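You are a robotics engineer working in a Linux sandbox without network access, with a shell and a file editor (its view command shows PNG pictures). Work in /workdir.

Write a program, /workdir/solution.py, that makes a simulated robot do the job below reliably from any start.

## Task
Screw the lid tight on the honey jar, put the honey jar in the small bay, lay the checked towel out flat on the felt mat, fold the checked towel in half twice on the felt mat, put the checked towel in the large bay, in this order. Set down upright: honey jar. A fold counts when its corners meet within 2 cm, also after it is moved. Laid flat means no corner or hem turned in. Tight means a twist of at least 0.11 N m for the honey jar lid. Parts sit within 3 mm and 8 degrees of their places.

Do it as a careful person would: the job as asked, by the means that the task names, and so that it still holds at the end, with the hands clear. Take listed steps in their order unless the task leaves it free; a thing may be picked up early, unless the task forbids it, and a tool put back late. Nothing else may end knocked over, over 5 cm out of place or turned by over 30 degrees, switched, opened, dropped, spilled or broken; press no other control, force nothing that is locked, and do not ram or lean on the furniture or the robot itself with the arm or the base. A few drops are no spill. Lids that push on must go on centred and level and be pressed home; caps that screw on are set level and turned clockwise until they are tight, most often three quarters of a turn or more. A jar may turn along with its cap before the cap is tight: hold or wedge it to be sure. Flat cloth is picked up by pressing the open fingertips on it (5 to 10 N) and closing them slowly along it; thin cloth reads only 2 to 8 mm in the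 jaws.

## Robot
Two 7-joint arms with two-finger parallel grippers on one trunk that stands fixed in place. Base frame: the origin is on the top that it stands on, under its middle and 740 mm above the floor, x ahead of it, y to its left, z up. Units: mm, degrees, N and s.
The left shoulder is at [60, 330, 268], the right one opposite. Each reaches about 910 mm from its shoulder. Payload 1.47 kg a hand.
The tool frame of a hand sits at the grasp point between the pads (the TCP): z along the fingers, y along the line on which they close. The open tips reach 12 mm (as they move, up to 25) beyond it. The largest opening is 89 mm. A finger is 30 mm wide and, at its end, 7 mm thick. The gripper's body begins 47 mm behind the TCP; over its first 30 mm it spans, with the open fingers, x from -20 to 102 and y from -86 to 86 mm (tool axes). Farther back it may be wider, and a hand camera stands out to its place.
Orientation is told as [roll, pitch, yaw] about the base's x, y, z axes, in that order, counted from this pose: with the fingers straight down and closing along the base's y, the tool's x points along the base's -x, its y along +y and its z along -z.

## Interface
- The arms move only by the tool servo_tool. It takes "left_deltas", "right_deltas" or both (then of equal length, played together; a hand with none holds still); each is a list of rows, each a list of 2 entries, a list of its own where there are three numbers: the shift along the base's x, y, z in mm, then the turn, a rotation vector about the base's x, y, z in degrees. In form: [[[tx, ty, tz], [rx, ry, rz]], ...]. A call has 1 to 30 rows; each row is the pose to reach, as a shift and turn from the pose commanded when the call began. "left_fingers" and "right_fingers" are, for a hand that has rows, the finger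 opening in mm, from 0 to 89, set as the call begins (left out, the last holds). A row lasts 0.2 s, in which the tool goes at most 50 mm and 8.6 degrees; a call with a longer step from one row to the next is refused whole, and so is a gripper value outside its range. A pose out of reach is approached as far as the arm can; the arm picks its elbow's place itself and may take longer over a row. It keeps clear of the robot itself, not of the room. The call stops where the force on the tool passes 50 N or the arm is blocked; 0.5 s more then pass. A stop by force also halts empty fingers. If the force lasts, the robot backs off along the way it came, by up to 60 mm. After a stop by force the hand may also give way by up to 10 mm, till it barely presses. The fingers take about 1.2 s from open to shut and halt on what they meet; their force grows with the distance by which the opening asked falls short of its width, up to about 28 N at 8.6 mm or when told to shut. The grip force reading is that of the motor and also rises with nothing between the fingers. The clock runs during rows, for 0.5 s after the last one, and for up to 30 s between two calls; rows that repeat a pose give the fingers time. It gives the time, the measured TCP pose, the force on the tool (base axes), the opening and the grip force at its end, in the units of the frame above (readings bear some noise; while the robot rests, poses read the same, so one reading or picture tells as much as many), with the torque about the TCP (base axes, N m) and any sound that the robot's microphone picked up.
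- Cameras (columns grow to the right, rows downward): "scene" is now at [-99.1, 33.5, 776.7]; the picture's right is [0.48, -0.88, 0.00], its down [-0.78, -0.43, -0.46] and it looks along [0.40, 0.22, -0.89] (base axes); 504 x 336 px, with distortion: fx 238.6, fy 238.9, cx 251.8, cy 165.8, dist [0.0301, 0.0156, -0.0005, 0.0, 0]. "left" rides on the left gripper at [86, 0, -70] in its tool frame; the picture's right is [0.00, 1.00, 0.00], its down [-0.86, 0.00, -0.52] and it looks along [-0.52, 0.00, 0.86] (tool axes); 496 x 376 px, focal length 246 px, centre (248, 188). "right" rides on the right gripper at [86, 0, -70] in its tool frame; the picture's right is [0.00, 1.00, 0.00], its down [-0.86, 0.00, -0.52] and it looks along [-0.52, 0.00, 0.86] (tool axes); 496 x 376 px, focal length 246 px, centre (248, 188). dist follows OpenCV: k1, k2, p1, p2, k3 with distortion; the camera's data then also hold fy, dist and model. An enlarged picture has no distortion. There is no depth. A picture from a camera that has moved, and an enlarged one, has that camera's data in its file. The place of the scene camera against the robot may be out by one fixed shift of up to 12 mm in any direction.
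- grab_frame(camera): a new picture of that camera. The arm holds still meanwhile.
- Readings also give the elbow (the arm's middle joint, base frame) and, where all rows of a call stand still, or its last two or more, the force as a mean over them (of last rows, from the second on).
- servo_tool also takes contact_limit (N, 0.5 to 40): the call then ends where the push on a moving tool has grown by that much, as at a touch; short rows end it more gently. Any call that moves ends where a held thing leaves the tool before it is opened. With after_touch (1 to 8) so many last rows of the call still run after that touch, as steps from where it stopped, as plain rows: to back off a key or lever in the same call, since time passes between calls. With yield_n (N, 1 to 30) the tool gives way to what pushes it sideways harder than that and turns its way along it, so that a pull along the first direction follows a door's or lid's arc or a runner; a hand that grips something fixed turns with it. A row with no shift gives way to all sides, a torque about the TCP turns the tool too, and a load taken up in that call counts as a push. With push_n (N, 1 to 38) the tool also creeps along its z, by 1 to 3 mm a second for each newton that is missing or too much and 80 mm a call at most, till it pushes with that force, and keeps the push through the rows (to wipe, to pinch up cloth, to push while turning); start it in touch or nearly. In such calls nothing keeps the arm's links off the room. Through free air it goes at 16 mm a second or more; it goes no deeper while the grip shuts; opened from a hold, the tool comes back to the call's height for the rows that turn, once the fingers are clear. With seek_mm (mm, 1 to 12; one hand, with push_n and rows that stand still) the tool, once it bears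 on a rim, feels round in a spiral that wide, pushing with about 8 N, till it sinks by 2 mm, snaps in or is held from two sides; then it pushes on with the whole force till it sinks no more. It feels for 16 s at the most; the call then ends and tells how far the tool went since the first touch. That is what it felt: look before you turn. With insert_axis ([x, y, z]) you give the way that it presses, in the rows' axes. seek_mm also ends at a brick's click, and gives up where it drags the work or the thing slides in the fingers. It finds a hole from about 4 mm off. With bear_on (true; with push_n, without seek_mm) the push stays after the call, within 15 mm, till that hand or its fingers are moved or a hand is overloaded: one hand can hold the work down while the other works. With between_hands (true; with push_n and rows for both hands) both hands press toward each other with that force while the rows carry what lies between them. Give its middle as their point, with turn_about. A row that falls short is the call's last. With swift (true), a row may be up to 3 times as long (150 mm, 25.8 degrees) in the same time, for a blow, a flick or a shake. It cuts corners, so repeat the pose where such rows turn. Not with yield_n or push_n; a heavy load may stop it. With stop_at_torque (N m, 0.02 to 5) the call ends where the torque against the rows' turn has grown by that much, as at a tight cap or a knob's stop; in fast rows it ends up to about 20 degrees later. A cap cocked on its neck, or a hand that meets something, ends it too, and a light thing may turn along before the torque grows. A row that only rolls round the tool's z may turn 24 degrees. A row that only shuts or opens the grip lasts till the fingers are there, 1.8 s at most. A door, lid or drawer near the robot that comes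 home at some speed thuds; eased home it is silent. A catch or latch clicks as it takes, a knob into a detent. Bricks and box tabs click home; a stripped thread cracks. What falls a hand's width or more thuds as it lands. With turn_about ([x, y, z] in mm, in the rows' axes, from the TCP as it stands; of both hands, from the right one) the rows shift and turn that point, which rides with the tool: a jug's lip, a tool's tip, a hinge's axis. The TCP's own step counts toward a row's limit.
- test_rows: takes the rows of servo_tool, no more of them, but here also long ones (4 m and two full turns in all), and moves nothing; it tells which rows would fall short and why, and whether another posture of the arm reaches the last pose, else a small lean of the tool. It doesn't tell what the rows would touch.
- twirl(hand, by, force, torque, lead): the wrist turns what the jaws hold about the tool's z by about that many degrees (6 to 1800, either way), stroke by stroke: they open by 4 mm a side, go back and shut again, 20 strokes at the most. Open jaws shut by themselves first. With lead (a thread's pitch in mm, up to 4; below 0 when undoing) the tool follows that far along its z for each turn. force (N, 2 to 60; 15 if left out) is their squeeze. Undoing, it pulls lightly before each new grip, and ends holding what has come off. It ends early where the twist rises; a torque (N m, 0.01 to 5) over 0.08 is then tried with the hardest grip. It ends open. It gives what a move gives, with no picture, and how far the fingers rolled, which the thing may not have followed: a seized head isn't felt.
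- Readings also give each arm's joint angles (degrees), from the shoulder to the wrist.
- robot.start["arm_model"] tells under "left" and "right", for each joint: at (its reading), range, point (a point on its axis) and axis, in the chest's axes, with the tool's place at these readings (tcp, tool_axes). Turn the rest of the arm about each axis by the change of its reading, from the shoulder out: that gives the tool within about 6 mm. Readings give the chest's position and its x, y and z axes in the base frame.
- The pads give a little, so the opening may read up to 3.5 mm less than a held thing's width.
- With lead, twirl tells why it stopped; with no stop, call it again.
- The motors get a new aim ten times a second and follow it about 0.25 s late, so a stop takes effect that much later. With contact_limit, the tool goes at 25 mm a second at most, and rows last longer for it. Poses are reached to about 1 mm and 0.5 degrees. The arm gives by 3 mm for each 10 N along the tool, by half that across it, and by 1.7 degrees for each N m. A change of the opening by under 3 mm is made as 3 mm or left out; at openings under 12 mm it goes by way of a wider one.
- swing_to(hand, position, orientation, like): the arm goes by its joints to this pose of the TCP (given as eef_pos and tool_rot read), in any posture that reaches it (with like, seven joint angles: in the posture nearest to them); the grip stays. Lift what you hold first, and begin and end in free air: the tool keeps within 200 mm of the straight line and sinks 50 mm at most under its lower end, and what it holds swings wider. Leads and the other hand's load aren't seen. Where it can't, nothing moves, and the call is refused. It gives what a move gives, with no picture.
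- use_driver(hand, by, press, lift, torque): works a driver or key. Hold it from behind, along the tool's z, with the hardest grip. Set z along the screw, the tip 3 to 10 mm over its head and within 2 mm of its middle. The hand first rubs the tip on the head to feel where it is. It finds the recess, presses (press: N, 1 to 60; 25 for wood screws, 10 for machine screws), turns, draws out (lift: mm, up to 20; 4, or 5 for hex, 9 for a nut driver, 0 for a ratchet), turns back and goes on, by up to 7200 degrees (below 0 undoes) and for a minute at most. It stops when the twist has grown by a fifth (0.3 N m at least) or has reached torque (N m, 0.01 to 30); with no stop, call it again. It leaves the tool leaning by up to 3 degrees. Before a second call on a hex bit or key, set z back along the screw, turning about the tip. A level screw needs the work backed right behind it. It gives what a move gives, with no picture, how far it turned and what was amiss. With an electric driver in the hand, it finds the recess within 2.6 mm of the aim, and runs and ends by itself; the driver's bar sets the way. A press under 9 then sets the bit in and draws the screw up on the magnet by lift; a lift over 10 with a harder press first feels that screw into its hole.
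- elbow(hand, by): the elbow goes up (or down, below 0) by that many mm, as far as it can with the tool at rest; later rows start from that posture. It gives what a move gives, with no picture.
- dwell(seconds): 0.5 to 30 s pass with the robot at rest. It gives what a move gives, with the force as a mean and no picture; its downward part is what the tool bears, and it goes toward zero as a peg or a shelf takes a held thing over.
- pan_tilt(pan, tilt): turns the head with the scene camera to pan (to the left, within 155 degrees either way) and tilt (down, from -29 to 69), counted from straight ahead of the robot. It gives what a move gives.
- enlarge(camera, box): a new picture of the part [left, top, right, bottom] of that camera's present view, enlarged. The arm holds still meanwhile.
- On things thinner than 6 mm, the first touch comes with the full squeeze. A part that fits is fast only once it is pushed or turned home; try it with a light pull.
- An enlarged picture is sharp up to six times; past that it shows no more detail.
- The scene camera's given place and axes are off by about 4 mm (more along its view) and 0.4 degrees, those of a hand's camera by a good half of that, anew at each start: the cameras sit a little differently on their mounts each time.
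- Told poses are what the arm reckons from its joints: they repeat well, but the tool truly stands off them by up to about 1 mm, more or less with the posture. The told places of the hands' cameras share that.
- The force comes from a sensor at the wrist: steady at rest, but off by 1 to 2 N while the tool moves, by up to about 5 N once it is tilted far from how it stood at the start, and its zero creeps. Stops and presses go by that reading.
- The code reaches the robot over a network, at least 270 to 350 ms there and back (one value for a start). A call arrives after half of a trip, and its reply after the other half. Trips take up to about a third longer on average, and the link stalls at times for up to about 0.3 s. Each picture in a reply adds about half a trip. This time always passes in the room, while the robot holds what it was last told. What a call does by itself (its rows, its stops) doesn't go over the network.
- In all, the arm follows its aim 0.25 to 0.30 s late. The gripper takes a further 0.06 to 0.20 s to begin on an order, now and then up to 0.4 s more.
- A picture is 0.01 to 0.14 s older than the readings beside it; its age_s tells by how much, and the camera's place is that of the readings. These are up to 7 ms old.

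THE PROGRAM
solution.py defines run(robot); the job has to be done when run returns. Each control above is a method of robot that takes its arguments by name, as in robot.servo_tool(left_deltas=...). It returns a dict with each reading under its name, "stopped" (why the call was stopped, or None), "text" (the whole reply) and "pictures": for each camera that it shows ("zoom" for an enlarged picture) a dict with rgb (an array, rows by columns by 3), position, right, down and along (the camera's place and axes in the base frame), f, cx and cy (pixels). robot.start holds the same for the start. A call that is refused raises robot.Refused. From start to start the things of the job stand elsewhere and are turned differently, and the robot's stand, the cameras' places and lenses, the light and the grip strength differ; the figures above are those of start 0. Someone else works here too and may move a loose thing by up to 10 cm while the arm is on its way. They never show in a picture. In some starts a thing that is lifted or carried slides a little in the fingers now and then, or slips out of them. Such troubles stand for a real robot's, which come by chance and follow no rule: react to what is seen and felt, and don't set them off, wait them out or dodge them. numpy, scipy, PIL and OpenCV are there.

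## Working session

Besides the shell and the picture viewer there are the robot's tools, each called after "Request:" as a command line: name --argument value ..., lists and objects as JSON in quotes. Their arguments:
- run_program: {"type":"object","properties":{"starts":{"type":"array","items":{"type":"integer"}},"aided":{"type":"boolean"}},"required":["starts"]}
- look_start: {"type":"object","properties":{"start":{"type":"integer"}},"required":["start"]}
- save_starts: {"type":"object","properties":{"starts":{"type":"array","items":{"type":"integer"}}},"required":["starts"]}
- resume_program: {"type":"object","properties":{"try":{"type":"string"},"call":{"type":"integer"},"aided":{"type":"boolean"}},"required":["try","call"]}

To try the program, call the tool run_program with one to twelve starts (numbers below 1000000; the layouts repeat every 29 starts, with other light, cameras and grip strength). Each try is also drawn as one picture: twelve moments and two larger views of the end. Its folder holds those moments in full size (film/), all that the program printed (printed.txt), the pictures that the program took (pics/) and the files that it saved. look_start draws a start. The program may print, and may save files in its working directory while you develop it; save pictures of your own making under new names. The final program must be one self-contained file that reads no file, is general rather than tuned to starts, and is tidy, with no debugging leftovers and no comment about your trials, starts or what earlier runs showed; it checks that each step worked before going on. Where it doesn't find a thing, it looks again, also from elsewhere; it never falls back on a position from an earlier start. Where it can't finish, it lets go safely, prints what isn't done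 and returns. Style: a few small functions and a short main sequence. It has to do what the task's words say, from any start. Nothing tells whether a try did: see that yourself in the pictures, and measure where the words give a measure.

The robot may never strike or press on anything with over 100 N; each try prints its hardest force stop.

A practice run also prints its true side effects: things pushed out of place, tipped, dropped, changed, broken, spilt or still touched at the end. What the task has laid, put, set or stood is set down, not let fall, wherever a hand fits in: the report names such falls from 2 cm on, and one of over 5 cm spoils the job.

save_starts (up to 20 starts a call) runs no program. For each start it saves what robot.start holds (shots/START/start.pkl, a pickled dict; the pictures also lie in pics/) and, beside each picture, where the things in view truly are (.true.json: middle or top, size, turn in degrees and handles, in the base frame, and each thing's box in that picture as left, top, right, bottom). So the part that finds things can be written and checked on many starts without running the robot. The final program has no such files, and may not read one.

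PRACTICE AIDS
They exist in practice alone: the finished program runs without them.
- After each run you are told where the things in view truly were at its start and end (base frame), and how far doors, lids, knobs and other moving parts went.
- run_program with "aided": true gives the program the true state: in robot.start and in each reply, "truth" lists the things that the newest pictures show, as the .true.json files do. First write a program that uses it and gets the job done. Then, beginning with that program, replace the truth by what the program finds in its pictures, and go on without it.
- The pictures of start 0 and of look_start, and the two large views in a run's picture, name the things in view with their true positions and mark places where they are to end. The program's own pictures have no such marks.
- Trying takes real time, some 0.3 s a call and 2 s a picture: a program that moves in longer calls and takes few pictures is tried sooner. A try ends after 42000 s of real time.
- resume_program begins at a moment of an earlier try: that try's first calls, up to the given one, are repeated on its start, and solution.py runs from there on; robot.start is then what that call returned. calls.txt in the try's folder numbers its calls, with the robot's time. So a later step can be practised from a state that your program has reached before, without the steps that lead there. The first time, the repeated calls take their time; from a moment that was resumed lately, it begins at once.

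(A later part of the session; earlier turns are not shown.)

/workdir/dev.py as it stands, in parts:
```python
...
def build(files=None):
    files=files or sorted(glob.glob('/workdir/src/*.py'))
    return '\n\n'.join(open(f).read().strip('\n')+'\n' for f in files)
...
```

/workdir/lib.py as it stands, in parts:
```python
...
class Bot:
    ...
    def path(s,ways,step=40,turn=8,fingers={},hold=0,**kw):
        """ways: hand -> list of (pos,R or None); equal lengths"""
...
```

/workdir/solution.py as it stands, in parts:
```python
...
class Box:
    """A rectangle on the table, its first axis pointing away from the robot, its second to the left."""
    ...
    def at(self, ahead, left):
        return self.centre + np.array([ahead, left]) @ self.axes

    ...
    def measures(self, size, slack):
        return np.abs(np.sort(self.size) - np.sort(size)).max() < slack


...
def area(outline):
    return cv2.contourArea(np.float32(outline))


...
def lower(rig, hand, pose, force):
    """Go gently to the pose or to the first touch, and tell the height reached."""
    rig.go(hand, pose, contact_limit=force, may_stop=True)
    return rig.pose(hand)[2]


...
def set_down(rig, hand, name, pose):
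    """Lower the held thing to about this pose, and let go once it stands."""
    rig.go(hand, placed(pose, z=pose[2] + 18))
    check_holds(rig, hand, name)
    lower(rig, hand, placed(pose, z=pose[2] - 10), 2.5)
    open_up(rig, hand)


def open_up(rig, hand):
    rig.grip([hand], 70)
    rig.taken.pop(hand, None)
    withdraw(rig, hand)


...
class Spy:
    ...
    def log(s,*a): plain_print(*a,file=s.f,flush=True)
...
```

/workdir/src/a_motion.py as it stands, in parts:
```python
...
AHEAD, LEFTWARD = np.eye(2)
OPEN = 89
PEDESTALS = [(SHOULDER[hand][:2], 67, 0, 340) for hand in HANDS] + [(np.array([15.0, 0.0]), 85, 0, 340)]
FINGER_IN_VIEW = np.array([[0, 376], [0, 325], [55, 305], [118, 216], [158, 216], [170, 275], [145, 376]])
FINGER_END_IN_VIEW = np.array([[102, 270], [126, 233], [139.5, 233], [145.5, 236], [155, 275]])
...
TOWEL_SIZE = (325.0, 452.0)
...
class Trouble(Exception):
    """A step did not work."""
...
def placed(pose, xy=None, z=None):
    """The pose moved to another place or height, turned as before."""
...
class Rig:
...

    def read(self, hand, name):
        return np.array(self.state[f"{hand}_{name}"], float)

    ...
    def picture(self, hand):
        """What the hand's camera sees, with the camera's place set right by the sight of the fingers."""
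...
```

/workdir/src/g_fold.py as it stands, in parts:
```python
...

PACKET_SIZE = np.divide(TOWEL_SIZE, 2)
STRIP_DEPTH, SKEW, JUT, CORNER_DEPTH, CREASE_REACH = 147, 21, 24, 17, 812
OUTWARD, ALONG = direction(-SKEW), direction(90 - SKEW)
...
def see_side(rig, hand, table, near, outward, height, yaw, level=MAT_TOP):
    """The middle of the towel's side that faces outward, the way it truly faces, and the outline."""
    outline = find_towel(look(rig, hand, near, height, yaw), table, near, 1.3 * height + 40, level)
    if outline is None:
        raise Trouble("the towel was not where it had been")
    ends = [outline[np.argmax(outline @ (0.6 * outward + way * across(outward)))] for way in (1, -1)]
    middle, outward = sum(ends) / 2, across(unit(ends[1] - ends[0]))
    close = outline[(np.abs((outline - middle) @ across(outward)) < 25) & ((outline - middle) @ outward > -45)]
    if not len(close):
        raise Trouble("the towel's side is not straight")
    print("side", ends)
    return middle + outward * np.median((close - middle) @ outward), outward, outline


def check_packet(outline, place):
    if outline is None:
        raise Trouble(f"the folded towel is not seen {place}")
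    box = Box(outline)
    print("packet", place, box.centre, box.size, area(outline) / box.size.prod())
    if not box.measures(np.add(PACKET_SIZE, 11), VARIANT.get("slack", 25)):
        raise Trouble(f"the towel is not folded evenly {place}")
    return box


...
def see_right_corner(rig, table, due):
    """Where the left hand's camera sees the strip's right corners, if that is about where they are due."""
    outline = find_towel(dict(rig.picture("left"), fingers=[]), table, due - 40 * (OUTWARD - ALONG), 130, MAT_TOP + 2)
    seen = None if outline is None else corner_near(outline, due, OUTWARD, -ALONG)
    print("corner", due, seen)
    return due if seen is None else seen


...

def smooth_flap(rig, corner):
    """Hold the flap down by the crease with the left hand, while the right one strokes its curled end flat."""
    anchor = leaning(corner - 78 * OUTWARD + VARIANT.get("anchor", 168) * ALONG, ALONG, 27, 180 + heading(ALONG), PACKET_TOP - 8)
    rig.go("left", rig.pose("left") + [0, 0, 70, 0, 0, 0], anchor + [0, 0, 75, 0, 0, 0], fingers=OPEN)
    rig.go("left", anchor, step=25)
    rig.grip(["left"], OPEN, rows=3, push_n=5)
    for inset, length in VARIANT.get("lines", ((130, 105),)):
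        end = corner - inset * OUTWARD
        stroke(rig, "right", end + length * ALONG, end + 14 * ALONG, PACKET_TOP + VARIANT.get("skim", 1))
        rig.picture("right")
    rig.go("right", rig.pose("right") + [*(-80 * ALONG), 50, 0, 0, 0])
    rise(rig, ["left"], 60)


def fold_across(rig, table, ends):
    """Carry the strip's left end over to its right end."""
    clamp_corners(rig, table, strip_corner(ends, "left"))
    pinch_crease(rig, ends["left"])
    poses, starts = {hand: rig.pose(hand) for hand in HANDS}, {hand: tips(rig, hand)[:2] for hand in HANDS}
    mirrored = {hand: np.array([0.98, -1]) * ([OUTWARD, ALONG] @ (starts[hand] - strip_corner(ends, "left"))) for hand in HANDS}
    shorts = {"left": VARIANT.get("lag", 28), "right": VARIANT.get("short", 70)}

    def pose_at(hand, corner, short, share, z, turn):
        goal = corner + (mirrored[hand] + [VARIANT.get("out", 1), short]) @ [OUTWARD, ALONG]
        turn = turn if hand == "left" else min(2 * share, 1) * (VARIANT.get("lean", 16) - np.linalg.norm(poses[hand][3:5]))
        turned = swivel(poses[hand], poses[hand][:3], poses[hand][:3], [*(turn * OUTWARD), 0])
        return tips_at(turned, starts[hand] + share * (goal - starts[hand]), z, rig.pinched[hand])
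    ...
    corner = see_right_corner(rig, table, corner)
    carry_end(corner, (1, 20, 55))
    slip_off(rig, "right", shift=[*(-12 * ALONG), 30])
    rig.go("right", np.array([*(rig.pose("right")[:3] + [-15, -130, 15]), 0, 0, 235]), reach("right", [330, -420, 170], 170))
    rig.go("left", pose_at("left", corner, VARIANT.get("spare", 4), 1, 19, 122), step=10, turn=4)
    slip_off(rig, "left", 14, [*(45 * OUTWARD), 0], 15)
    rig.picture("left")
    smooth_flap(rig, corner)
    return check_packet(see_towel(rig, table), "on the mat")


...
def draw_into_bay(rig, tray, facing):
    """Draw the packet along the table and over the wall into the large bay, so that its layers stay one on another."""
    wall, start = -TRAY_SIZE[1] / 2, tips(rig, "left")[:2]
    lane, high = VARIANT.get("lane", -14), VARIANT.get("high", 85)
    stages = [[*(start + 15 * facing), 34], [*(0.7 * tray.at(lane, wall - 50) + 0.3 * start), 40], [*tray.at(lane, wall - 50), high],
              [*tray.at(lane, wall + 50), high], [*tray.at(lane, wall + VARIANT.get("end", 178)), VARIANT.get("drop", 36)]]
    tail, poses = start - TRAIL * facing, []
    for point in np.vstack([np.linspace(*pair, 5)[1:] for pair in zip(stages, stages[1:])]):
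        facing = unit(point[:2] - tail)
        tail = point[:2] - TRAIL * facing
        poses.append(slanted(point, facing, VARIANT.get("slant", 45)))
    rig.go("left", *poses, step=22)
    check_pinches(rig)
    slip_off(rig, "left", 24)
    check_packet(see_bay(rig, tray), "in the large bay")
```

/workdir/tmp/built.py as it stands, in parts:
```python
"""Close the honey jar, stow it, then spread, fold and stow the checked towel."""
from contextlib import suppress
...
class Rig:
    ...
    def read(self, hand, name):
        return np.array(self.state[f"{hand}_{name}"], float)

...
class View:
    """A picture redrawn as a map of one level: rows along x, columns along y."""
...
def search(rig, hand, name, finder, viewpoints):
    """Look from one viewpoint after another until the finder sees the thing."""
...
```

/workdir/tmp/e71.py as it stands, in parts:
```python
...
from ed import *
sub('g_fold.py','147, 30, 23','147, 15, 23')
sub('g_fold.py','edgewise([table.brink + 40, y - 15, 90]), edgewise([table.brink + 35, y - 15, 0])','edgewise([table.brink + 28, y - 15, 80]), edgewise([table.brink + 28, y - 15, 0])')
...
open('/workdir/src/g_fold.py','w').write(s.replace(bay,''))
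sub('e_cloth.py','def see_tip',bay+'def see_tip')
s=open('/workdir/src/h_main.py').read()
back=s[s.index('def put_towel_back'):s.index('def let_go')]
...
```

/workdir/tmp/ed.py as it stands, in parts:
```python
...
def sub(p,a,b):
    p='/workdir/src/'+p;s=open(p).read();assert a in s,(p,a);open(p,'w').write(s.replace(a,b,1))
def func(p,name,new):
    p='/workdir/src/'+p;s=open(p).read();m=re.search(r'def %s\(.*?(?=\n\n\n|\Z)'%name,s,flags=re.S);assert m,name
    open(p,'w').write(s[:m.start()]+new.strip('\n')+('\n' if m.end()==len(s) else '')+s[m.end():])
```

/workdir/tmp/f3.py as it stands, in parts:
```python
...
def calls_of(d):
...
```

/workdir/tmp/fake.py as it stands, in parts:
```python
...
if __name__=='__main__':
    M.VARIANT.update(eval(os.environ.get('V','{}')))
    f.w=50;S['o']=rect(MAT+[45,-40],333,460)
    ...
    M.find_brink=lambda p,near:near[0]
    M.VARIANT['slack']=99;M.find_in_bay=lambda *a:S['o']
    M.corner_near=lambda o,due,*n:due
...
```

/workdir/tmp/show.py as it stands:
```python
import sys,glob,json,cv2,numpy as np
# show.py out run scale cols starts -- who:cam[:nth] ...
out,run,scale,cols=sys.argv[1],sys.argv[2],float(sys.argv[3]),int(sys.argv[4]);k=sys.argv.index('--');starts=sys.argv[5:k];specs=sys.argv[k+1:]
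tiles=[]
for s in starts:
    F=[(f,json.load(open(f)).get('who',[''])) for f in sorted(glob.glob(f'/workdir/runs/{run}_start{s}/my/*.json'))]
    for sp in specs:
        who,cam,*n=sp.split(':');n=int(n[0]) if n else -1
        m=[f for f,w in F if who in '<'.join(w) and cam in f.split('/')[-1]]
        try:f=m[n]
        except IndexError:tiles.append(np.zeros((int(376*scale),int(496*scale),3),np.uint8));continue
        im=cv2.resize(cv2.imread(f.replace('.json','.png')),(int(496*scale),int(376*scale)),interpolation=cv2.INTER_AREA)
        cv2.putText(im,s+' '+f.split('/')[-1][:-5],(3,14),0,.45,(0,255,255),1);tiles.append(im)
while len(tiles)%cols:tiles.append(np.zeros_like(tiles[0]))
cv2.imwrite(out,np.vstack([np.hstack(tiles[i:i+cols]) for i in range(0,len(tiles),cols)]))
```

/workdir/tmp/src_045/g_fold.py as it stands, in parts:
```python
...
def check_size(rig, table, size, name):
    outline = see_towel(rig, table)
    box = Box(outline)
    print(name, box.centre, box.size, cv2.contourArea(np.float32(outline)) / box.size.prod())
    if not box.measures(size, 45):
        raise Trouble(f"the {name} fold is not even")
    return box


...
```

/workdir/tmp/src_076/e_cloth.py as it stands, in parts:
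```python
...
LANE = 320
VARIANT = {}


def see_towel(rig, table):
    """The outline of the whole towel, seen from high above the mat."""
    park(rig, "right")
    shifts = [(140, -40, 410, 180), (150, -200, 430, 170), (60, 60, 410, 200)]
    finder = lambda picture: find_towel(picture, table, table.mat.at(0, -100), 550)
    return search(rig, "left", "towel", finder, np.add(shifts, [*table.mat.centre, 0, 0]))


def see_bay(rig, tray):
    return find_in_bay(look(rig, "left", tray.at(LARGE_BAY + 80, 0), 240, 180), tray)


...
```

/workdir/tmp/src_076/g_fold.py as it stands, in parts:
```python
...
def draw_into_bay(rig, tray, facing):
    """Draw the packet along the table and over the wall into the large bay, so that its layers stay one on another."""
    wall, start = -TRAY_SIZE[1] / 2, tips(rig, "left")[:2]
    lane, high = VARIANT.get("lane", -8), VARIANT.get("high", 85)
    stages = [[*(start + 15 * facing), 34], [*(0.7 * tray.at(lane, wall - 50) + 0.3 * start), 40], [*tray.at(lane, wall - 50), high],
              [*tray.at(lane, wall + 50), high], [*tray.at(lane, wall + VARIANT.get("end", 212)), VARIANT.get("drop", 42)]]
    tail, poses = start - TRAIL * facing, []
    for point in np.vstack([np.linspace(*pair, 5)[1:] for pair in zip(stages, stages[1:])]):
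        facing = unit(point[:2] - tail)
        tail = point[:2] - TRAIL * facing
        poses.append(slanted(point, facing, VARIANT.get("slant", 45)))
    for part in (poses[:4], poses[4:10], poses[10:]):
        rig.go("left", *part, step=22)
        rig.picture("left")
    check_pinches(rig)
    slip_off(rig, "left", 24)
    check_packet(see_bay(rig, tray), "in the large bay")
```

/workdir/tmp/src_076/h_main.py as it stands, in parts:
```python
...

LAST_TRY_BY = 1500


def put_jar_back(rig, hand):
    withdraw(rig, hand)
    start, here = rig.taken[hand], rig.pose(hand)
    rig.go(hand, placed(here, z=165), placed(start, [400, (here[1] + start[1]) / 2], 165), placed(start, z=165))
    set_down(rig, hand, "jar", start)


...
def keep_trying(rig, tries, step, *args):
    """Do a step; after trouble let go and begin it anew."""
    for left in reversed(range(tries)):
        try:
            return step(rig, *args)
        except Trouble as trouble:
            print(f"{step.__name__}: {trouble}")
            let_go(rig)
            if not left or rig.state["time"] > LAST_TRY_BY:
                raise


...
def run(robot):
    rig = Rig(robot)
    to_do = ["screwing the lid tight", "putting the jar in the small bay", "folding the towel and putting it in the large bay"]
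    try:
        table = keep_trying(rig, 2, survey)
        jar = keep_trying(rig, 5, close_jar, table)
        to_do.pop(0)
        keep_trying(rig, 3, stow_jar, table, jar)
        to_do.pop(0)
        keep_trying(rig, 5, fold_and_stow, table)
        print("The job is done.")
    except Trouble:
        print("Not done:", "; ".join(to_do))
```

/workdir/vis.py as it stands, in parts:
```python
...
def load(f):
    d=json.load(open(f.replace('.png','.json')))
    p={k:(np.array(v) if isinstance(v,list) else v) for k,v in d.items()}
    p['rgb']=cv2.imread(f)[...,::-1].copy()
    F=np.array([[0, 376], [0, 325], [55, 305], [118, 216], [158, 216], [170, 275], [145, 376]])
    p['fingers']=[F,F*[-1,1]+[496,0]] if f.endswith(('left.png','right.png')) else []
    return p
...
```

```bash
cd /workdir && cat > tmp/f6.py <<'E'
import sys,glob,re,numpy as np,itertools;sys.path.insert(0,'/workdir/tmp')
from f3 import calls_of
A=np.array([[.934,-.358],[.358,.934]])
S=lambda C:max(np.linalg.norm((a-b)) for a,b in itertools.combinations(C,2))
for d in sorted(glob.glob(f'/workdir/runs/{sys.argv[1]}_start*')):
    calls=calls_of(d);out=[];top=None
    for c in calls:
        if 'release<fold_lengthwise' in c['h']:top=c['C'][:,1]>c['C'][:,1].mean()
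        t=re.search(r't=(\d+)',c['h']).group(1)
        for n in c['notes']:
            C=c['C']
            if n.startswith(('packet','clamp')):
                o=(A@(C[top].mean(0)-C[~top].mean(0))[:2]).round().astype(int);v=re.findall(r'-?\d+\.\d*',n)
                out.append(('\n  ' if 'mat' in n else '')+f"{'M' if 'mat' in n else 'B' if 'bay' in n else 'C'}{t} S{S(C):.0f} {o[0]},{o[1]} z{C[:,2].max()}"+(f" {float(v[2]):.0f}x{float(v[3]):.0f} {float(v[4]):.2f}" if 'packet' in n else '')+' |')
            elif n.startswith(('fold_and','close_jar','stow_jar')) and 'forced' not in n:out.append(f"[{c['h'].split()[0]} {t} {n[14:75]}]")
            elif 'force' in n and 'stop' in n:out.append(f"<{c['h'].split()[0]} {c['h'].split()[4]}>")
    print(d[-2:],*out)
E
python3 tmp/f6.py 080
```

```text
58 [#19 32  lid is not in the right hand] [#45 88  jar was not where it had been] <#47 set_down<put_jar_back> 
  M483 S6 0,-3 z10 172x237 0.95 | C526 S14 -11,2 z10 | B541 S14 -11,-4 z13 175x230 0.94 |
59 
  M491 S9 -1,1 z12 174x238 0.94 | C536 S12 -5,8 z13 | B552 S10 -7,2 z19 178x228 0.90 | <#396 nip<pinch>
60 
  M584 S10 0,-4 z12 177x238 0.94 | C628 S12 -5,4 z13 | B645 S11 -7,3 z14 170x229 0.95 | [#363 756  the towel's tail could not be taken]
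62 
  M501 S10 6,1 z11 176x238 0.95 | C545 S13 0,8 z11 | B561 S12 -4,6 z22 180x226 0.88 |
63 [#73 139 ped in row 4 (left hand): the held thing left the tool; ] [#84 162 ped in row 4 (left hand): the held thing left the tool; ] 
  M484 S5 1,0 z11 178x240 0.95 | C529 S10 -2,6 z11 | B545 S8 -5,-2 z22 177x226 0.90 | [#316 659  stopped in row 16 (right hand): the held thing left the]
65 [#19 34  lid is not in the right hand] 
  M464 S9 1,-2 z11 174x239 0.93 | C506 S9 -4,-3 z12 | B522 S12 -2,-1 z15 174x232 0.95 |
67 <#189 nip<pinch> 
  M608 S22 -7,-11 z20 175x247 0.92 | C650 S25 -13,-13 z17 | B667 S49 -18,11 z35 178x224 0.89 |
74 
  M539 S7 2,1 z8 175x252 0.90 | C580 S10 -6,-2 z9 | B600 S57 -17,17 z19 179x224 0.92 |
78 
  M532 S8 0,-4 z8 175x238 0.94 | C576 S6 -2,-2 z8 | B593 S5 -2,-1 z12 174x228 0.91 |
80 
  M429 S19 -1,-8 z7 185x247 0.89 | C487 S19 0,-8 z8 | B504 S22 0,-7 z26 174x237 0.94 | 
  M867 S16 3,10 z10 178x245 0.91 |
82 
  M476 S12 -4,-3 z15 178x242 0.93 | C519 S12 -4,-3 z15 | B537 S17 -2,-12 z20 181x228 0.90 |
83 <#150 nip<pinch> <#201 nip<pinch> 
  M538 S10 0,1 z14 174x238 0.94 | C583 S22 -9,16 z16 | B599 S20 -14,9 z17 173x228 0.95 | [#380 828  the towel did not come untangled]
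```

```bash
cd /workdir && p(){ awk -v a="#$2 " -v b="#$3 " 'index($0,a)==1{f=1} index($0,b)==1{f=0} f' runs/080_start$1/log.txt | grep -v "lid \[" | sed -E 's/ T\[[^]]*\]//; s/ el\[.*//; s/ r=[0-9]+ servo_tool//; s/checked towel//; s/ +/ /g' | cut -c1-125; }; p 58 43 48; echo; p 67 188 190; p 83 149 151; for s in 67 74; do n=$(grep -m1 "draw_into_bay<" runs/080_start$s/log.txt | cut -d' ' -f1 | tr -d '#'); p $s $n $((n+4)) | grep "\*"; done; python3 tmp/show.py tmp/m.png 080 0.5 4 67 74 80 58 -- see_bay:left:0 2>/dev/null; python3 - <<'E'
import glob,re,cv2,json,numpy as np,sys
sys.path.insert(0,'/workdir');import dev;M=dev.load()
rows=[[],[]]
for s in (67,74,80,82,83,58):
    L=open(f'runs/080_start{s}/log.txt').read()
    for k,w in enumerate(('on the mat','in the large bay')):
        i=L.index('packet '+w);n=int(re.findall(r'#(\d+) ',L[:i])[-1]);c=np.array(re.findall(r'-?\d+\.\d*',L[i:i+80])[:2],float)
        d=json.load(open(f'runs/080_start{s}/my/{n:03d}_left.json'));p={a:np.array(b) if isinstance(b,list) else b for a,b in d.items()}
        p['rgb']=cv2.imread(f'runs/080_start{s}/my/{n:03d}_left.png')[...,::-1];p['fingers']=[]
        rows[k].append(np.uint8(M.View(p,c,150,8,1.3).rgb[::-1,::-1,::-1]))
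cv2.imwrite('tmp/m.png',np.vstack([np.hstack(r) for r in rows]))
E
```

```text
#43 t=87.2 withdraw<put_lid_on 
 r [ 313.3 -246. 138.5] [ 0 -3 -110] F[ 0.4 0.2 -2.1] w=48.8/25.3
 * honey jar [313, -246, 95] yaw=155 tilt=0
#44 t=88.2 aim_lid<put_lid_on 
 r [ 299.9 -277.8 157.5] [ 0 -2 -110] F[ 0.5 0.1 -1.9] w=48.8/25.8
 * honey jar [300, -278, 114] yaw=155 tilt=1
#45 t=88.2 r=104 grab_frame aim_lid<put_lid_on camera=right
 * honey jar [301, -278, 114] yaw=155 tilt=1
>>> close_jar: the jar was not where it had been
#46 t=91.9 put_jar_back<let_go 
 r [ 139.6 -115.9 165.1] [ 0 -3 -111] F[ 0.4 0.2 -1.9] w=48.8/26.3
 * honey jar [140, -116, 122] yaw=154 tilt=1
#47 t=93.6 set_down<put_jar_back 
 r [ 143.6 -105.7 73. ] [ 0 -2 -111] F[ 1. -0.8 1.3] w=48.8/27.3
 ! stopped in row 3 (right hand): the force on the tool passed its limit at 95 N (the readings are from after the stop); the 
 * honey jar [144, -106, 31] yaw=154 tilt=0

#188 t=385.4 press<pinch push_n=7 left_fingers=44
 l [353.3 339.3 28.3] [ 0 0 -89] F[-3.2 -0.2 9.3] w=44.4/2.2
 * [[594, -101, -73], [581, 347, -68], [326, 352, 3], [327, -103, 4]] open=0.81 top=7
#189 t=388.6 nip<pinch push_n=7 left_fingers=0
 l [352.9 338.3 29.6] [ 0 0 -89] F[0.5 0.1 1.6] w=2.9/11.3
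 ! stopped in row 1 (left hand): the force on the tool passed its limit at 62 N (the readings are from after the stop); the c
 * [[592, -93, -77], [584, 357, -47], [339, 352, 4], [329, -103, 4]] open=0.81 top=19
#149 t=318.8 press<pinch push_n=7 left_fingers=44
 l [299.9 274.7 27.9] [ 0 0 86] F[-2.3 1.4 9.4] w=44.4/1.6
 * [[528, 268, -66], [578, -55, -46], [326, -161, 5], [273, 286, 3]] open=0.73 top=43
#150 t=322.6 nip<pinch push_n=7 left_fingers=0
 l [300.7 273.7 29.1] [ 0 0 86] F[-1.4 -0.6 9.1] w=2.4/28.2
 ! stopped in row 2 (left hand): the force on the tool passed its limit at 61 N (the readings are from after the stop); the c
 * [[524, 281, -47], [581, -56, -44], [326, -161, 5], [288, 285, 4]] open=0.74 top=43
 * [[388, 391, 4], [378, 381, 15], [377, 370, 9], [390, 392, 5]] open=0.23 top=115
 * [[380, 477, 8], [366, 516, 31], [370, 470, 35], [381, 477, 9]] open=0.23 top=72
 * [[380, 477, 8], [366, 518, 27], [370, 470, 35], [381, 477, 9]] open=0.24 top=62
 * [[380, 477, 8], [366, 518, 27], [370, 470, 35], [381, 477, 9]] open=0.25 top=44
 * [[296, 334, 8], [302, 338, 5], [299, 337, 4], [294, 331, 9]] open=0.22 top=110
 * [[290, 424, 18], [296, 430, 9], [294, 430, 7], [281, 480, 19]] open=0.23 top=61
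 * [[290, 424, 18], [296, 430, 9], [294, 430, 7], [281, 480, 19]] open=0.24 top=54
 * [[290, 424, 18], [296, 430, 9], [294, 430, 7], [281, 480, 19]] open=0.25 top=45
```

View /workdir/tmp/m.png

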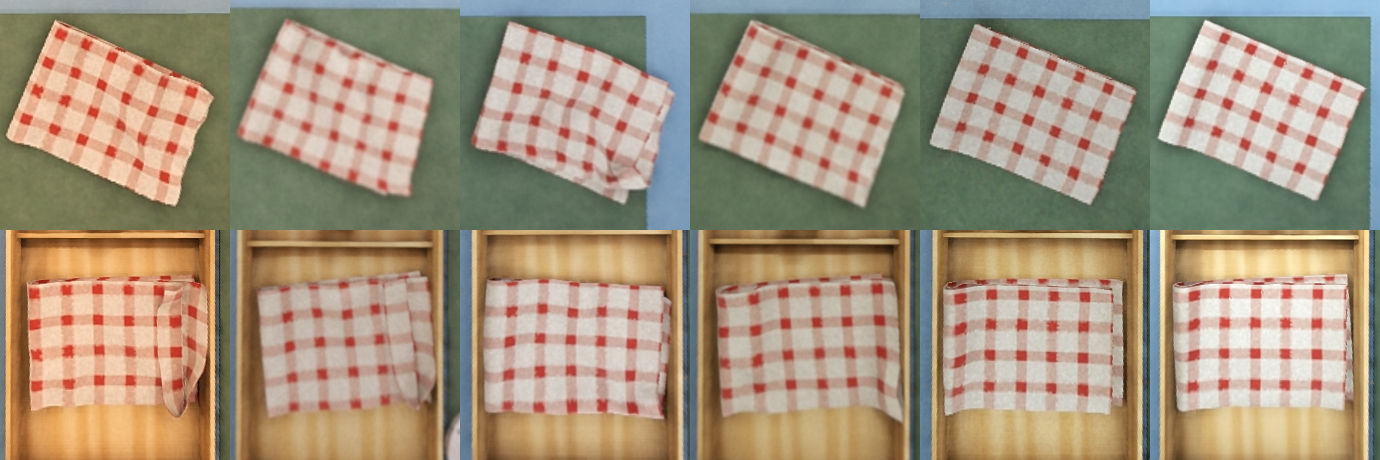

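```bash
cd /workdir && cp -r src tmp/src_080 && python3 - <<'E'
import sys,re,glob;sys.path.insert(0,'/workdir/tmp')
from ed import *
g='g_fold.py'
func(g,'check_packet','''def check_packet(outline, place, size, slack, fill):
    """Layers that do not lie one on another make the outline too large or too ragged."""
    if outline is None:
        raise Trouble(f"the folded towel is not seen {place}")
    box = Box(outline)
    if not box.measures(size, slack) or area(outline) < fill * box.size.prod():
        raise Trouble(f"the towel is not folded evenly {place}")
    return box''')
sub(g,'PACKET_SIZE = np.divide(TOWEL_SIZE, 2)\n','PACKET_ON_MAT, PACKET_IN_BAY = (174, 236), (175, 228)\n')
sub(g,'''    return check_packet(see_towel(rig, table), "on the mat")''','''    outline = see_towel(rig, table)
    slack, fill = (8.5, 0.915) if rig.time_to_retry() else (20, 0.86)
    return check_packet(outline, "on the mat", PACKET_ON_MAT, slack, fill)''')
sub(g,'check_packet(see_bay(rig, tray), "in the large bay")','check_packet(see_bay(rig, tray), "in the large bay", PACKET_IN_BAY, 15, 0.83)')
sub(g,'''    for inset, length in VARIANT.get("lines", ((130, 105),)):''','''    for inset, length in ((130, 105), (28, 16)):''')
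sub(g,'''        rig.picture("right")\n''','')
sub(g,'''    rig.picture("left")\n    smooth_flap''','    smooth_flap')
sub(g,'''    lane, high = VARIANT.get("lane", -8), VARIANT.get("high", 85)\n'''.replace('-8','-14'),'')
s=open('/workdir/src/'+g).read()
a=s.index('    stages = [[*(start');b=s.index('    tail, poses')
s=s[:a]+'''    lane = lambda past_wall: tray.at(-14, wall + past_wall)
    stages = [[*(start + 15 * facing), 34], [*(0.7 * lane(-50) + 0.3 * start), 40], [*lane(-50), 85], [*lane(50), 85], [*lane(183), 34]]
'''+s[b:]
val={'short':'73','out':'4','follow':'10'}
s=re.sub(r'VARIANT\.get\("(\w+)", (-?\d+)\)',lambda m:val.get(m.group(1),m.group(2)),s)
s=s.replace('[4, short]) @','[4, short]) @').replace('''    """Where the left hand's camera''','''    """Where the left hand's camera''')
s=s.replace('''    return middle + outward * np.median((close - middle) @ outward), outward, outline''','''    return middle + outward * np.median((close - middle) @ outward), outward, outline''')
s=s.replace('''def fold_across(rig, table, ends):
    """Carry the strip's left end over to its right end."""''','''def fold_across(rig, table, ends):
    """Carry the strip's left end over to its right end, and tell where the packet lies.

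    The hands stop short of their goals by the cloth that curls up beyond them.
    """''')
open('/workdir/src/'+g,'w').write(s)
sub('e_cloth.py','VARIANT = {}\n','')
for f in glob.glob('/workdir/src/[efg]_*.py'):
    s=open(f).read();open(f,'w').write(re.sub(r'(?m)^ +print\("(side|corner|corners|clamp|span|trails|near|flat)",.*\n','',s))
sub('h_main.py','LAST_TRY_BY = 1500\n\n\n','')
sub('h_main.py','''    set_down(rig, hand, "jar", start)''','''    lower(rig, hand, placed(start, z=start[2] - 10), 2.5)
    open_up(rig, hand)''')
sub('h_main.py','def put_jar_back(rig, hand):\n','def put_jar_back(rig, hand):\n    """Lower the jar or the lid where it was taken, by feel: the jar may hang on its lid."""\n')
sub('h_main.py','rig.state["time"] > LAST_TRY_BY','not rig.time_to_retry()')
sub('a_motion.py','OPEN = 89\n','OPEN = 89\nLAST_TRY_BY = 1100\n')
sub('a_motion.py','    def read(self, hand, name):','    def time_to_retry(self):\n        return self.state["time"] < LAST_TRY_BY\n\n    def read(self, hand, name):')
sub('h_main.py','keep_trying(rig, 3, stow_jar','keep_trying(rig, 5, stow_jar')
sub('h_main.py','keep_trying(rig, 5, fold_and_stow','keep_trying(rig, 7, fold_and_stow')
E
python3 -c "import dev;open('solution.py','w').write(dev.build())"
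sed -i "s/M.VARIANT.update(eval(os.environ.get('V','{}')))/pass/; s/M.VARIANT\['slack'\]=99;/M.PACKET_IN_BAY=(170,236);/" tmp/fake.py
for m in 215,110 315,260; do MAT=$m python3 tmp/fake.py 2>&1| tail -1; done; grep -nE "VARIANT|print\(|rig.picture\(\"left\"\)$" solution.py | cut -c1-110
python3 - <<'E'
import re,ast,builtins
s=open('/workdir/solution.py').read();t=ast.parse(s)
print([n for n in set(re.findall(r'\b[A-Z_]{4,}\b|(?<=def )\w+',s)) if len(re.findall(r'\b'+n+r'\b',s))<2 and not re.search(r'cv2\.'+n,s)])
d={n.id for n in ast.walk(t) if isinstance(n,ast.Name) and isinstance(n.ctx,ast.Store)}|{n.arg for n in ast.walk(t) if isinstance(n,ast.arg)}|{n.name for n in ast.walk(t) if isinstance(n,(ast.FunctionDef,ast.ClassDef,ast.ExceptHandler))}|set(dir(builtins))
print({n.id for n in ast.walk(t) if isinstance(n,ast.Name)}-d,len(s.split('\n')))
E
```

```text
412.30000000000047 209
418.8000000000004 210
1459:            print(f"{step.__name__}: {trouble}")
1482:        print("The job is done.")
1484:        print("Not done:", "; ".join(to_do))
[]
{'suppress', 'cv2', 'Rotation', 'np'} 1485
```

Request:
run_program --starts '[100,101,103,107,109,110,111,119,122,124,127,133]'

```text
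start 100: the program ran to its end; ended at 589 s after 282 calls; force stops 0; side effects: none; picture: runs/081_start100/film.png
truly, at the start (base frame, mm): honey jar middle [424.0, -225.0, 31.0], turned 65.0 degrees; honey jar lid middle [230.0, -272.0, 6.0], turned 169.0 degrees; small bay top [427.0, 535.0, 6.0], turned 90.0 degrees; checked towel middle [312.0, 141.0, 23.0], its own corners [[181.0, 83.0, 4.0], [265.0, 184.0, 4.0], [417.0, 190.0, 4.0], [401.0, 28.0, 4.0]], 27% lying open; felt mat top [265.0, 110.0, 3.0], turned 90.0 degrees; gift tray middle [275.0, 535.0, 20.0], turned -90.0 degrees
truly, at the end (base frame, mm): honey jar middle [425.0, 535.0, 37.0], turned 87.0 degrees; honey jar lid middle [425.0, 535.0, 64.0], turned -77.0 degrees; small bay top [427.0, 535.0, 6.0], turned 90.0 degrees; checked towel middle [252.0, 534.0, 10.0], its own corners [[340.0, 436.0, 16.0], [338.0, 435.0, 8.0], [339.0, 431.0, 10.0], [340.0, 433.0, 11.0]], 26% lying open; felt mat top [265.0, 110.0, 3.0], turned 90.0 degrees; large bay top [230.0, 535.0, 6.0], turned 90.0 degrees; gift tray middle [275.0, 535.0, 20.0], turned -90.0 degrees
close_jar: the lid is not in the right hand
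The job is done.

start 101: the program ran to its end; ended at 631 s after 296 calls; force stops 0; side effects: none; picture: runs/081_start101/film.png
truly, at the start (base frame, mm): honey jar middle [337.0, -204.0, 31.0], turned 89.0 degrees; honey jar lid middle [251.0, -172.0, 6.0], turned 55.0 degrees; small bay top [477.0, 585.0, 6.0], turned 90.0 degrees; checked towel middle [309.0, 118.0, 26.0], its own corners [[208.0, 29.0, 9.0], [258.0, 147.0, 4.0], [418.0, 187.0, 4.0], [393.0, 60.0, 4.0]], 23% lying open; felt mat top [315.0, 160.0, 3.0], turned 90.0 degrees; gift tray middle [325.0, 585.0, 20.0], turned -90.0 degrees
truly, at the end (base frame, mm): honey jar middle [477.0, 584.0, 37.0], turned 104.0 degrees; honey jar lid middle [477.0, 584.0, 64.0], turned 168.0 degrees; small bay top [477.0, 585.0, 6.0], turned 90.0 degrees; checked towel middle [305.0, 583.0, 10.0], its own corners [[393.0, 483.0, 7.0], [390.0, 484.0, 12.0], [388.0, 480.0, 11.0], [393.0, 485.0, 9.0]], 26% lying open; felt mat top [315.0, 160.0, 3.0], turned 90.0 degrees; large bay top [280.0, 585.0, 6.0], turned 90.0 degrees; gift tray middle [325.0, 585.0, 20.0], turned -90.0 degrees
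The job is done.

start 103: the program ran to its end; ended at 1317 s after 622 calls; force stops 1, the hardest at 60 N; side effects: none; picture: runs/081_start103/film.png
truly, at the start (base frame, mm): honey jar middle [323.0, -274.0, 31.0], turned -44.0 degrees; honey jar lid middle [96.0, -224.0, 6.0], turned -103.0 degrees; small bay top [377.0, 535.0, 6.0], turned 90.0 degrees; checked towel middle [185.0, 184.0, 26.0], its own corners [[104.0, 80.0, 5.0], [138.0, 209.0, 4.0], [267.0, 272.0, 4.0], [229.0, 126.0, 26.0]], 21% lying open; felt mat top [215.0, 110.0, 3.0], turned 90.0 degrees
truly, at the end (base frame, mm): honey jar middle [379.0, 533.0, 37.0], turned -31.0 degrees; honey jar lid middle [379.0, 533.0, 64.0], turned 2.0 degrees; small bay top [377.0, 535.0, 6.0], turned 90.0 degrees; checked towel middle [334.0, 4.0, 17.0], its own corners [[311.0, 169.0, 33.0], [332.0, -161.0, 31.0], [337.0, -36.0, 4.0], [275.0, -35.0, 19.0]], 23% lying open; felt mat top [215.0, 110.0, 3.0], turned 90.0 degrees; large bay top [180.0, 535.0, 6.0], turned 90.0 degrees; gift tray middle [225.0, 535.0, 20.0], turned -90.0 degrees
fold_and_stow: the towel is not folded evenly on the mat
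fold_and_stow: stopped in row 7 (left hand): the force on the tool passed its limit at 60 N (the readings are from after the stop); the commanded pose is now the measured one
fold_and_stow: the towel does not lie flat
Not done: folding the towel and putting it in the large bay

start 107: the program ran to its end; ended at 581 s after 283 calls; force stops 0; side effects: none; picture: runs/081_start107/film.png
truly, at the start (base frame, mm): honey jar middle [362.0, -256.0, 31.0], turned -84.0 degrees; honey jar lid middle [268.0, -283.0, 6.0], turned -29.0 degrees; small bay top [477.0, 535.0, 6.0], turned 90.0 degrees; checked towel middle [276.0, 119.0, 26.0], its own corners [[146.0, 82.0, 4.0], [232.0, 179.0, 4.0], [394.0, 146.0, 4.0], [351.0, 1.0, 4.0]], 27% lying open; felt mat top [315.0, 110.0, 3.0], turned 90.0 degrees; large bay top [280.0, 535.0, 6.0], turned 90.0 degrees; gift tray middle [325.0, 535.0, 20.0], turned -90.0 degrees
truly, at the end (base frame, mm): honey jar middle [477.0, 536.0, 37.0], turned -56.0 degrees; honey jar lid middle [477.0, 536.0, 64.0], turned 100.0 degrees; small bay top [477.0, 535.0, 6.0], turned 90.0 degrees; checked towel middle [299.0, 528.0, 10.0], its own corners [[381.0, 427.0, 14.0], [382.0, 422.0, 7.0], [383.0, 421.0, 11.0], [382.0, 426.0, 12.0]], 25% lying open; felt mat top [315.0, 110.0, 3.0], turned 90.0 degrees; large bay top [280.0, 535.0, 6.0], turned 90.0 degrees; gift tray middle [325.0, 535.0, 20.0], turned -90.0 degrees
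The job is done.

start 109: the program ran to its end; ended at 876 s after 398 calls; force stops 0; side effects: none; picture: runs/081_start109/film.png
truly, at the start (base frame, mm): honey jar middle [299.0, -147.0, 31.0], turned -149.0 degrees; honey jar lid middle [187.0, -107.0, 6.0], turned 35.0 degrees; small bay top [477.0, 685.0, 6.0], turned 90.0 degrees; checked towel middle [308.0, 206.0, 26.0], its own corners [[177.0, 171.0, 6.0], [269.0, 247.0, 4.0], [426.0, 249.0, 6.0], [408.0, 105.0, 4.0]], 25% lying open; felt mat top [315.0, 260.0, 3.0], turned 90.0 degrees; large bay top [280.0, 685.0, 6.0], turned 90.0 degrees; gift tray middle [325.0, 685.0, 20.0], turned -90.0 degrees
truly, at the end (base frame, mm): honey jar middle [479.0, 686.0, 37.0], turned -137.0 degrees; honey jar lid middle [479.0, 686.0, 64.0], turned 144.0 degrees; small bay top [477.0, 685.0, 6.0], turned 90.0 degrees; checked towel middle [299.0, 685.0, 10.0], its own corners [[377.0, 584.0, 12.0], [382.0, 578.0, 8.0], [381.0, 581.0, 9.0], [382.0, 582.0, 10.0]], 26% lying open; felt mat top [315.0, 260.0, 3.0], turned 90.0 degrees; large bay top [280.0, 685.0, 6.0], turned 90.0 degrees; gift tray middle [325.0, 685.0, 20.0], turned -90.0 degrees
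fold_and_stow: the towel is not folded evenly on the mat
The job is done.

start 110: the program ran to its end; ended at 636 s after 324 calls; force stops 1, the hardest at 67 N; side effects: none; picture: runs/081_start110/film.png
truly, at the start (base frame, mm): honey jar middle [218.0, -140.0, 31.0], turned 33.0 degrees; honey jar lid middle [417.0, -165.0, 6.0], turned -105.0 degrees; small bay top [427.0, 635.0, 6.0], turned 90.0 degrees; checked towel middle [284.0, 294.0, 25.0], its own corners [[174.0, 213.0, 8.0], [255.0, 304.0, 4.0], [386.0, 359.0, 4.0], [337.0, 293.0, 28.0]], 23% lying open; felt mat top [265.0, 210.0, 3.0], turned 90.0 degrees; large bay top [230.0, 635.0, 6.0], turned 90.0 degrees; gift tray middle [275.0, 635.0, 20.0], turned -90.0 degrees
truly, at the end (base frame, mm): honey jar middle [427.0, 637.0, 37.0], turned 57.0 degrees; honey jar lid middle [427.0, 637.0, 64.0], turned 14.0 degrees; small bay top [427.0, 635.0, 6.0], turned 90.0 degrees; checked towel middle [251.0, 634.0, 10.0], its own corners [[328.0, 531.0, 14.0], [334.0, 527.0, 9.0], [333.0, 527.0, 11.0], [330.0, 530.0, 12.0]], 26% lying open; felt mat top [265.0, 210.0, 3.0], turned 90.0 degrees; large bay top [230.0, 635.0, 6.0], turned 90.0 degrees; gift tray middle [275.0, 635.0, 20.0], turned -90.0 degrees
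The job is done.

start 111: the program ran to its end; ended at 699 s after 333 calls; force stops 0; side effects: none; picture: runs/081_start111/film.png
truly, at the start (base frame, mm): honey jar middle [316.0, -204.0, 31.0], turned -8.0 degrees; honey jar lid middle [239.0, -219.0, 6.0], turned 156.0 degrees; small bay top [427.0, 585.0, 6.0], turned 90.0 degrees; checked towel middle [306.0, 238.0, 27.0], its own corners [[186.0, 171.0, 8.0], [239.0, 290.0, 4.0], [403.0, 272.0, 4.0], [338.0, 232.0, 56.0]], 22% lying open; felt mat top [265.0, 160.0, 3.0], turned 90.0 degrees; gift tray middle [275.0, 585.0, 20.0], turned -90.0 degrees
truly, at the end (base frame, mm): honey jar middle [427.0, 587.0, 37.0], turned -1.0 degrees; honey jar lid middle [427.0, 587.0, 64.0], turned -97.0 degrees; small bay top [427.0, 585.0, 6.0], turned 90.0 degrees; checked towel middle [255.0, 579.0, 10.0], its own corners [[342.0, 476.0, 7.0], [337.0, 481.0, 18.0], [340.0, 477.0, 10.0], [343.0, 477.0, 9.0]], 26% lying open; felt mat top [265.0, 160.0, 3.0], turned 90.0 degrees; large bay top [230.0, 585.0, 6.0], turned 90.0 degrees; gift tray middle [275.0, 585.0, 20.0], turned -90.0 degrees
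The job is done.

start 119: the program ran to its end; ended at 567 s after 259 calls; force stops 0; side effects: none; picture: runs/081_start119/film.png
truly, at the start (base frame, mm): honey jar middle [442.0, -174.0, 31.0], turned -157.0 degrees; honey jar lid middle [188.0, -174.0, 6.0], turned -61.0 degrees; small bay top [477.0, 585.0, 6.0], turned 90.0 degrees; checked towel middle [339.0, 221.0, 26.0], its own corners [[237.0, 115.0, 5.0], [281.0, 251.0, 4.0], [437.0, 284.0, 4.0], [399.0, 149.0, 22.0]], 25% lying open; felt mat top [315.0, 160.0, 3.0], turned 90.0 degrees; large bay top [280.0, 585.0, 6.0], turned 90.0 degrees
truly, at the end (base frame, mm): honey jar middle [478.0, 585.0, 37.0], turned -132.0 degrees; honey jar lid middle [478.0, 585.0, 64.0], turned 66.0 degrees; small bay top [477.0, 585.0, 6.0], turned 90.0 degrees; checked towel middle [301.0, 583.0, 10.0], its own corners [[386.0, 483.0, 12.0], [384.0, 479.0, 7.0], [385.0, 479.0, 9.0], [389.0, 485.0, 11.0]], 26% lying open; felt mat top [315.0, 160.0, 3.0], turned 90.0 degrees; large bay top [280.0, 585.0, 6.0], turned 90.0 degrees; gift tray middle [325.0, 585.0, 20.0], turned -90.0 degrees
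The job is done.

start 122: the program ran to its end; ended at 729 s after 364 calls; force stops 0; side effects: none; picture: runs/081_start122/film.png
truly, at the start (base frame, mm): honey jar middle [435.0, -250.0, 31.0], turned 1.0 degrees; honey jar lid middle [167.0, -214.0, 6.0], turned 3.0 degrees; small bay top [477.0, 585.0, 6.0], turned 90.0 degrees; checked towel middle [317.0, 205.0, 25.0], its own corners [[242.0, 91.0, 4.0], [272.0, 225.0, 4.0], [409.0, 278.0, 4.0], [403.0, 172.0, 4.0]], 22% lying open; felt mat top [315.0, 160.0, 3.0], turned 90.0 degrees; large bay top [280.0, 585.0, 6.0], turned 90.0 degrees; gift tray middle [325.0, 585.0, 20.0], turned -90.0 degrees
truly, at the end (base frame, mm): honey jar middle [478.0, 583.0, 37.0], turned 0.0 degrees; honey jar lid middle [478.0, 583.0, 64.0], turned 103.0 degrees; small bay top [477.0, 585.0, 6.0], turned 90.0 degrees; checked towel middle [305.0, 580.0, 10.0], its own corners [[390.0, 479.0, 16.0], [389.0, 479.0, 11.0], [388.0, 479.0, 12.0], [391.0, 479.0, 14.0]], 26% lying open; felt mat top [315.0, 160.0, 3.0], turned 90.0 degrees; large bay top [280.0, 585.0, 6.0], turned 90.0 degrees; gift tray middle [325.0, 585.0, 20.0], turned -90.0 degrees
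The job is done.

start 124: the program ran to its end; ended at 559 s after 277 calls; force stops 1, the hardest at 66 N; side effects: none; picture: runs/081_start124/film.png
truly, at the start (base frame, mm): honey jar middle [231.0, -226.0, 31.0], turned 116.0 degrees; honey jar lid middle [335.0, -233.0, 6.0], turned 162.0 degrees; small bay top [427.0, 535.0, 6.0], turned 90.0 degrees; checked towel middle [236.0, 138.0, 24.0], its own corners [[106.0, 90.0, 8.0], [193.0, 174.0, 4.0], [348.0, 160.0, 12.0], [348.0, 46.0, 4.0]], 26% lying open; felt mat top [265.0, 110.0, 3.0], turned 90.0 degrees; gift tray middle [275.0, 535.0, 20.0], turned -90.0 degrees
truly, at the end (base frame, mm): honey jar middle [426.0, 535.0, 37.0], turned 145.0 degrees; honey jar lid middle [426.0, 535.0, 64.0], turned -71.0 degrees; small bay top [427.0, 535.0, 6.0], turned 90.0 degrees; checked towel middle [248.0, 534.0, 10.0], its own corners [[331.0, 432.0, 19.0], [332.0, 430.0, 7.0], [331.0, 430.0, 10.0], [332.0, 433.0, 11.0]], 26% lying open; felt mat top [265.0, 110.0, 3.0], turned 90.0 degrees; large bay top [230.0, 535.0, 6.0], turned 90.0 degrees; gift tray middle [275.0, 535.0, 20.0], turned -90.0 degrees
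The job is done.

start 127: the program ran to its end; ended at 707 s after 340 calls; force stops 0; side effects: none; picture: runs/081_start127/film.png
truly, at the start (base frame, mm): honey jar middle [330.0, -217.0, 31.0], turned -78.0 degrees; honey jar lid middle [196.0, -219.0, 6.0], turned -130.0 degrees; small bay top [477.0, 585.0, 6.0], turned 90.0 degrees; checked towel middle [283.0, 176.0, 27.0], its own corners [[164.0, 118.0, 7.0], [248.0, 214.0, 4.0], [392.0, 237.0, 4.0], [372.0, 94.0, 10.0]], 23% lying open; felt mat top [315.0, 160.0, 3.0], turned 90.0 degrees; gift tray middle [325.0, 585.0, 20.0], turned -90.0 degrees
truly, at the end (base frame, mm): honey jar middle [479.0, 585.0, 37.0], turned -77.0 degrees; honey jar lid middle [479.0, 585.0, 64.0], turned -29.0 degrees; small bay top [477.0, 585.0, 6.0], turned 90.0 degrees; checked towel middle [301.0, 583.0, 10.0], its own corners [[383.0, 485.0, 12.0], [387.0, 478.0, 7.0], [384.0, 481.0, 9.0], [384.0, 480.0, 10.0]], 26% lying open; felt mat top [315.0, 160.0, 3.0], turned 90.0 degrees; large bay top [280.0, 585.0, 6.0], turned 90.0 degrees; gift tray middle [325.0, 585.0, 20.0], turned -90.0 degrees
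fold_and_stow: the towel's corner could not be pinched
The job is done.

start 133: the program ran to its end; ended at 670 s after 328 calls; force stops 0; side effects: none; picture: runs/081_start133/film.png
truly, at the start (base frame, mm): honey jar middle [342.0, -207.0, 31.0], turned 160.0 degrees; honey jar lid middle [232.0, -289.0, 6.0], turned -128.0 degrees; small bay top [427.0, 535.0, 6.0], turned 90.0 degrees; checked towel middle [267.0, 148.0, 25.0], its own corners [[173.0, 54.0, 4.0], [217.0, 191.0, 4.0], [365.0, 214.0, 4.0], [302.0, 73.0, 32.0]], 22% lying open; felt mat top [265.0, 110.0, 3.0], turned 90.0 degrees; gift tray middle [275.0, 535.0, 20.0], turned -90.0 degrees
truly, at the end (base frame, mm): honey jar middle [429.0, 533.0, 37.0], turned -179.0 degrees; honey jar lid middle [429.0, 533.0, 64.0], turned -6.0 degrees; small bay top [427.0, 535.0, 6.0], turned 90.0 degrees; checked towel middle [251.0, 529.0, 10.0], its own corners [[335.0, 430.0, 13.0], [334.0, 425.0, 7.0], [333.0, 425.0, 9.0], [334.0, 427.0, 10.0]], 25% lying open; felt mat top [265.0, 110.0, 3.0], turned 90.0 degrees; large bay top [230.0, 535.0, 6.0], turned 90.0 degrees; gift tray middle [275.0, 535.0, 20.0], turned -90.0 degrees
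The job is done.
```

```bash
cd /workdir && python3 -c "import dev;print('solution.py equals build:',open('solution.py').read()==dev.build())" && python3 - <<'E'
import numpy as np,itertools
C={100:[[340,436,16],[338,435,8],[339,431,10],[340,433,11]],101:[[393,483,7],[390,484,12],[388,480,11],[393,485,9]],
107:[[381,427,14],[382,422,7],[383,421,11],[382,426,12]],109:[[377,584,12],[382,578,8],[381,581,9],[382,582,10]],
110:[[328,531,14],[334,527,9],[333,527,11],[330,530,12]],111:[[342,476,7],[337,481,18],[340,477,10],[343,477,9]],
119:[[386,483,12],[384,479,7],[385,479,9],[389,485,11]],122:[[390,479,16],[389,479,11],[388,479,12],[391,479,14]],
124:[[331,432,19],[332,430,7],[331,430,10],[332,433,11]],127:[[383,485,12],[387,478,7],[384,481,9],[384,480,10]],
133:[[335,430,13],[334,425,7],[333,425,9],[334,427,10]]}
print('corner spread',{k:round(float(max(np.linalg.norm(np.subtract(a,b)) for a,b in itertools.combinations(v,2))),1) for k,v in C.items()})
J={100:(-2,0),101:(0,-1),103:(2,-2),107:(0,1),109:(2,1),110:(0,2),111:(0,2),119:(1,0),122:(1,-2),124:(-1,0),127:(2,0),133:(2,-2)}
print('jar off centre, worst',max(np.hypot(*v) for v in J.values()))
E
ls runs/081_start100; ls runs/081_start100/film | tr '\n' ' '; echo; ls runs/081_start100/pics | grep png | tail -14 | tr '\n' ' '; echo; for s in 103 110 124; do echo == $s; grep -iE "stop|force" runs/081_start$s/calls.txt | cut -c1-160 | head -3; done
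```

```text
solution.py equals build: True
corner spread {100: 8.3, 101: 7.3, 107: 8.7, 109: 8.8, 110: 8.8, 111: 13.1, 119: 8.8, 122: 5.1, 124: 12.2, 127: 9.5, 133: 7.9}
jar off centre, worst 2.8284271247461903
calls.txt
film
film.png
pics
printed.txt
solution.py
00_0s.png 01_25s.png 02_49s.png 03_87s.png 04_113s.png 05_143s.png 06_193s.png 07_252s.png 08_312s.png 09_388s.png 10_485s.png 11_589s.png 
174_zoom.png 182_left.png 194_zoom.png 201_left.png 205_right.png 226_left.png 228_left.png 230_left.png 238_right.png 263_left.png 293_left.png 295_left.png 297_left.png 326_left.png 
== 103
== 110
== 124
```

```bash
cd /workdir && python3 - <<'E'
import glob,json,cv2,numpy as np,sys
sys.path.insert(0,'/workdir');import solution as M
mats={100:(265,110),101:(315,160),107:(315,110),109:(315,260),110:(265,210),111:(265,160),119:(315,160),122:(315,160),124:(265,110),127:(315,160),133:(265,110)}
def load(f):
    d=json.load(open(f));p={k:np.array(v) if isinstance(v,list) else v for k,v in d.items()}
    p['rgb']=cv2.imread(f[:-5]+'.png')[...,::-1];p['fingers']=[];return p
T=[]
for s,m in mats.items():
    F=sorted(glob.glob(f'runs/081_start{s}/pics/*_left.json'));P=[load(f) for f in F]
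    high=[p for p in P if p['position'][2]>455 and abs(p['position'][1]-(m[1]-40))<15]
    v=lambda p,c,h,z:np.uint8(M.View(p,c,h,z,2*h/250).rgb[::-1,::-1,::-1])[:250,:250]
    t=np.hstack([v(high[-2],m,300,3),v(P[-1],np.add(m,[10,425]),215,10)]);t=np.ascontiguousarray(t)
    cv2.putText(t,str(s),(3,14),0,.5,(0,255,255),1);T.append(t)
T.append(np.zeros_like(T[0]))
cv2.imwrite('tmp/m.png',np.vstack([np.hstack(T[i:i+3]) for i in range(0,12,3)]))
E
grep -c . runs/081_start103/calls.txt; cat runs/081_start{100,103,110,124,127}/printed.txt | cut -c1-130
```

```text
622
close_jar: the lid is not in the right hand
The job is done.
fold_and_stow: the towel is not folded evenly on the mat
fold_and_stow: stopped in row 7 (left hand): the force on the tool passed its limit at 60 N (the readings are from after the stop)
fold_and_stow: the towel does not lie flat
Not done: folding the towel and putting it in the large bay
The job is done.
The job is done.
fold_and_stow: the towel's corner could not be pinched
The job is done.
```

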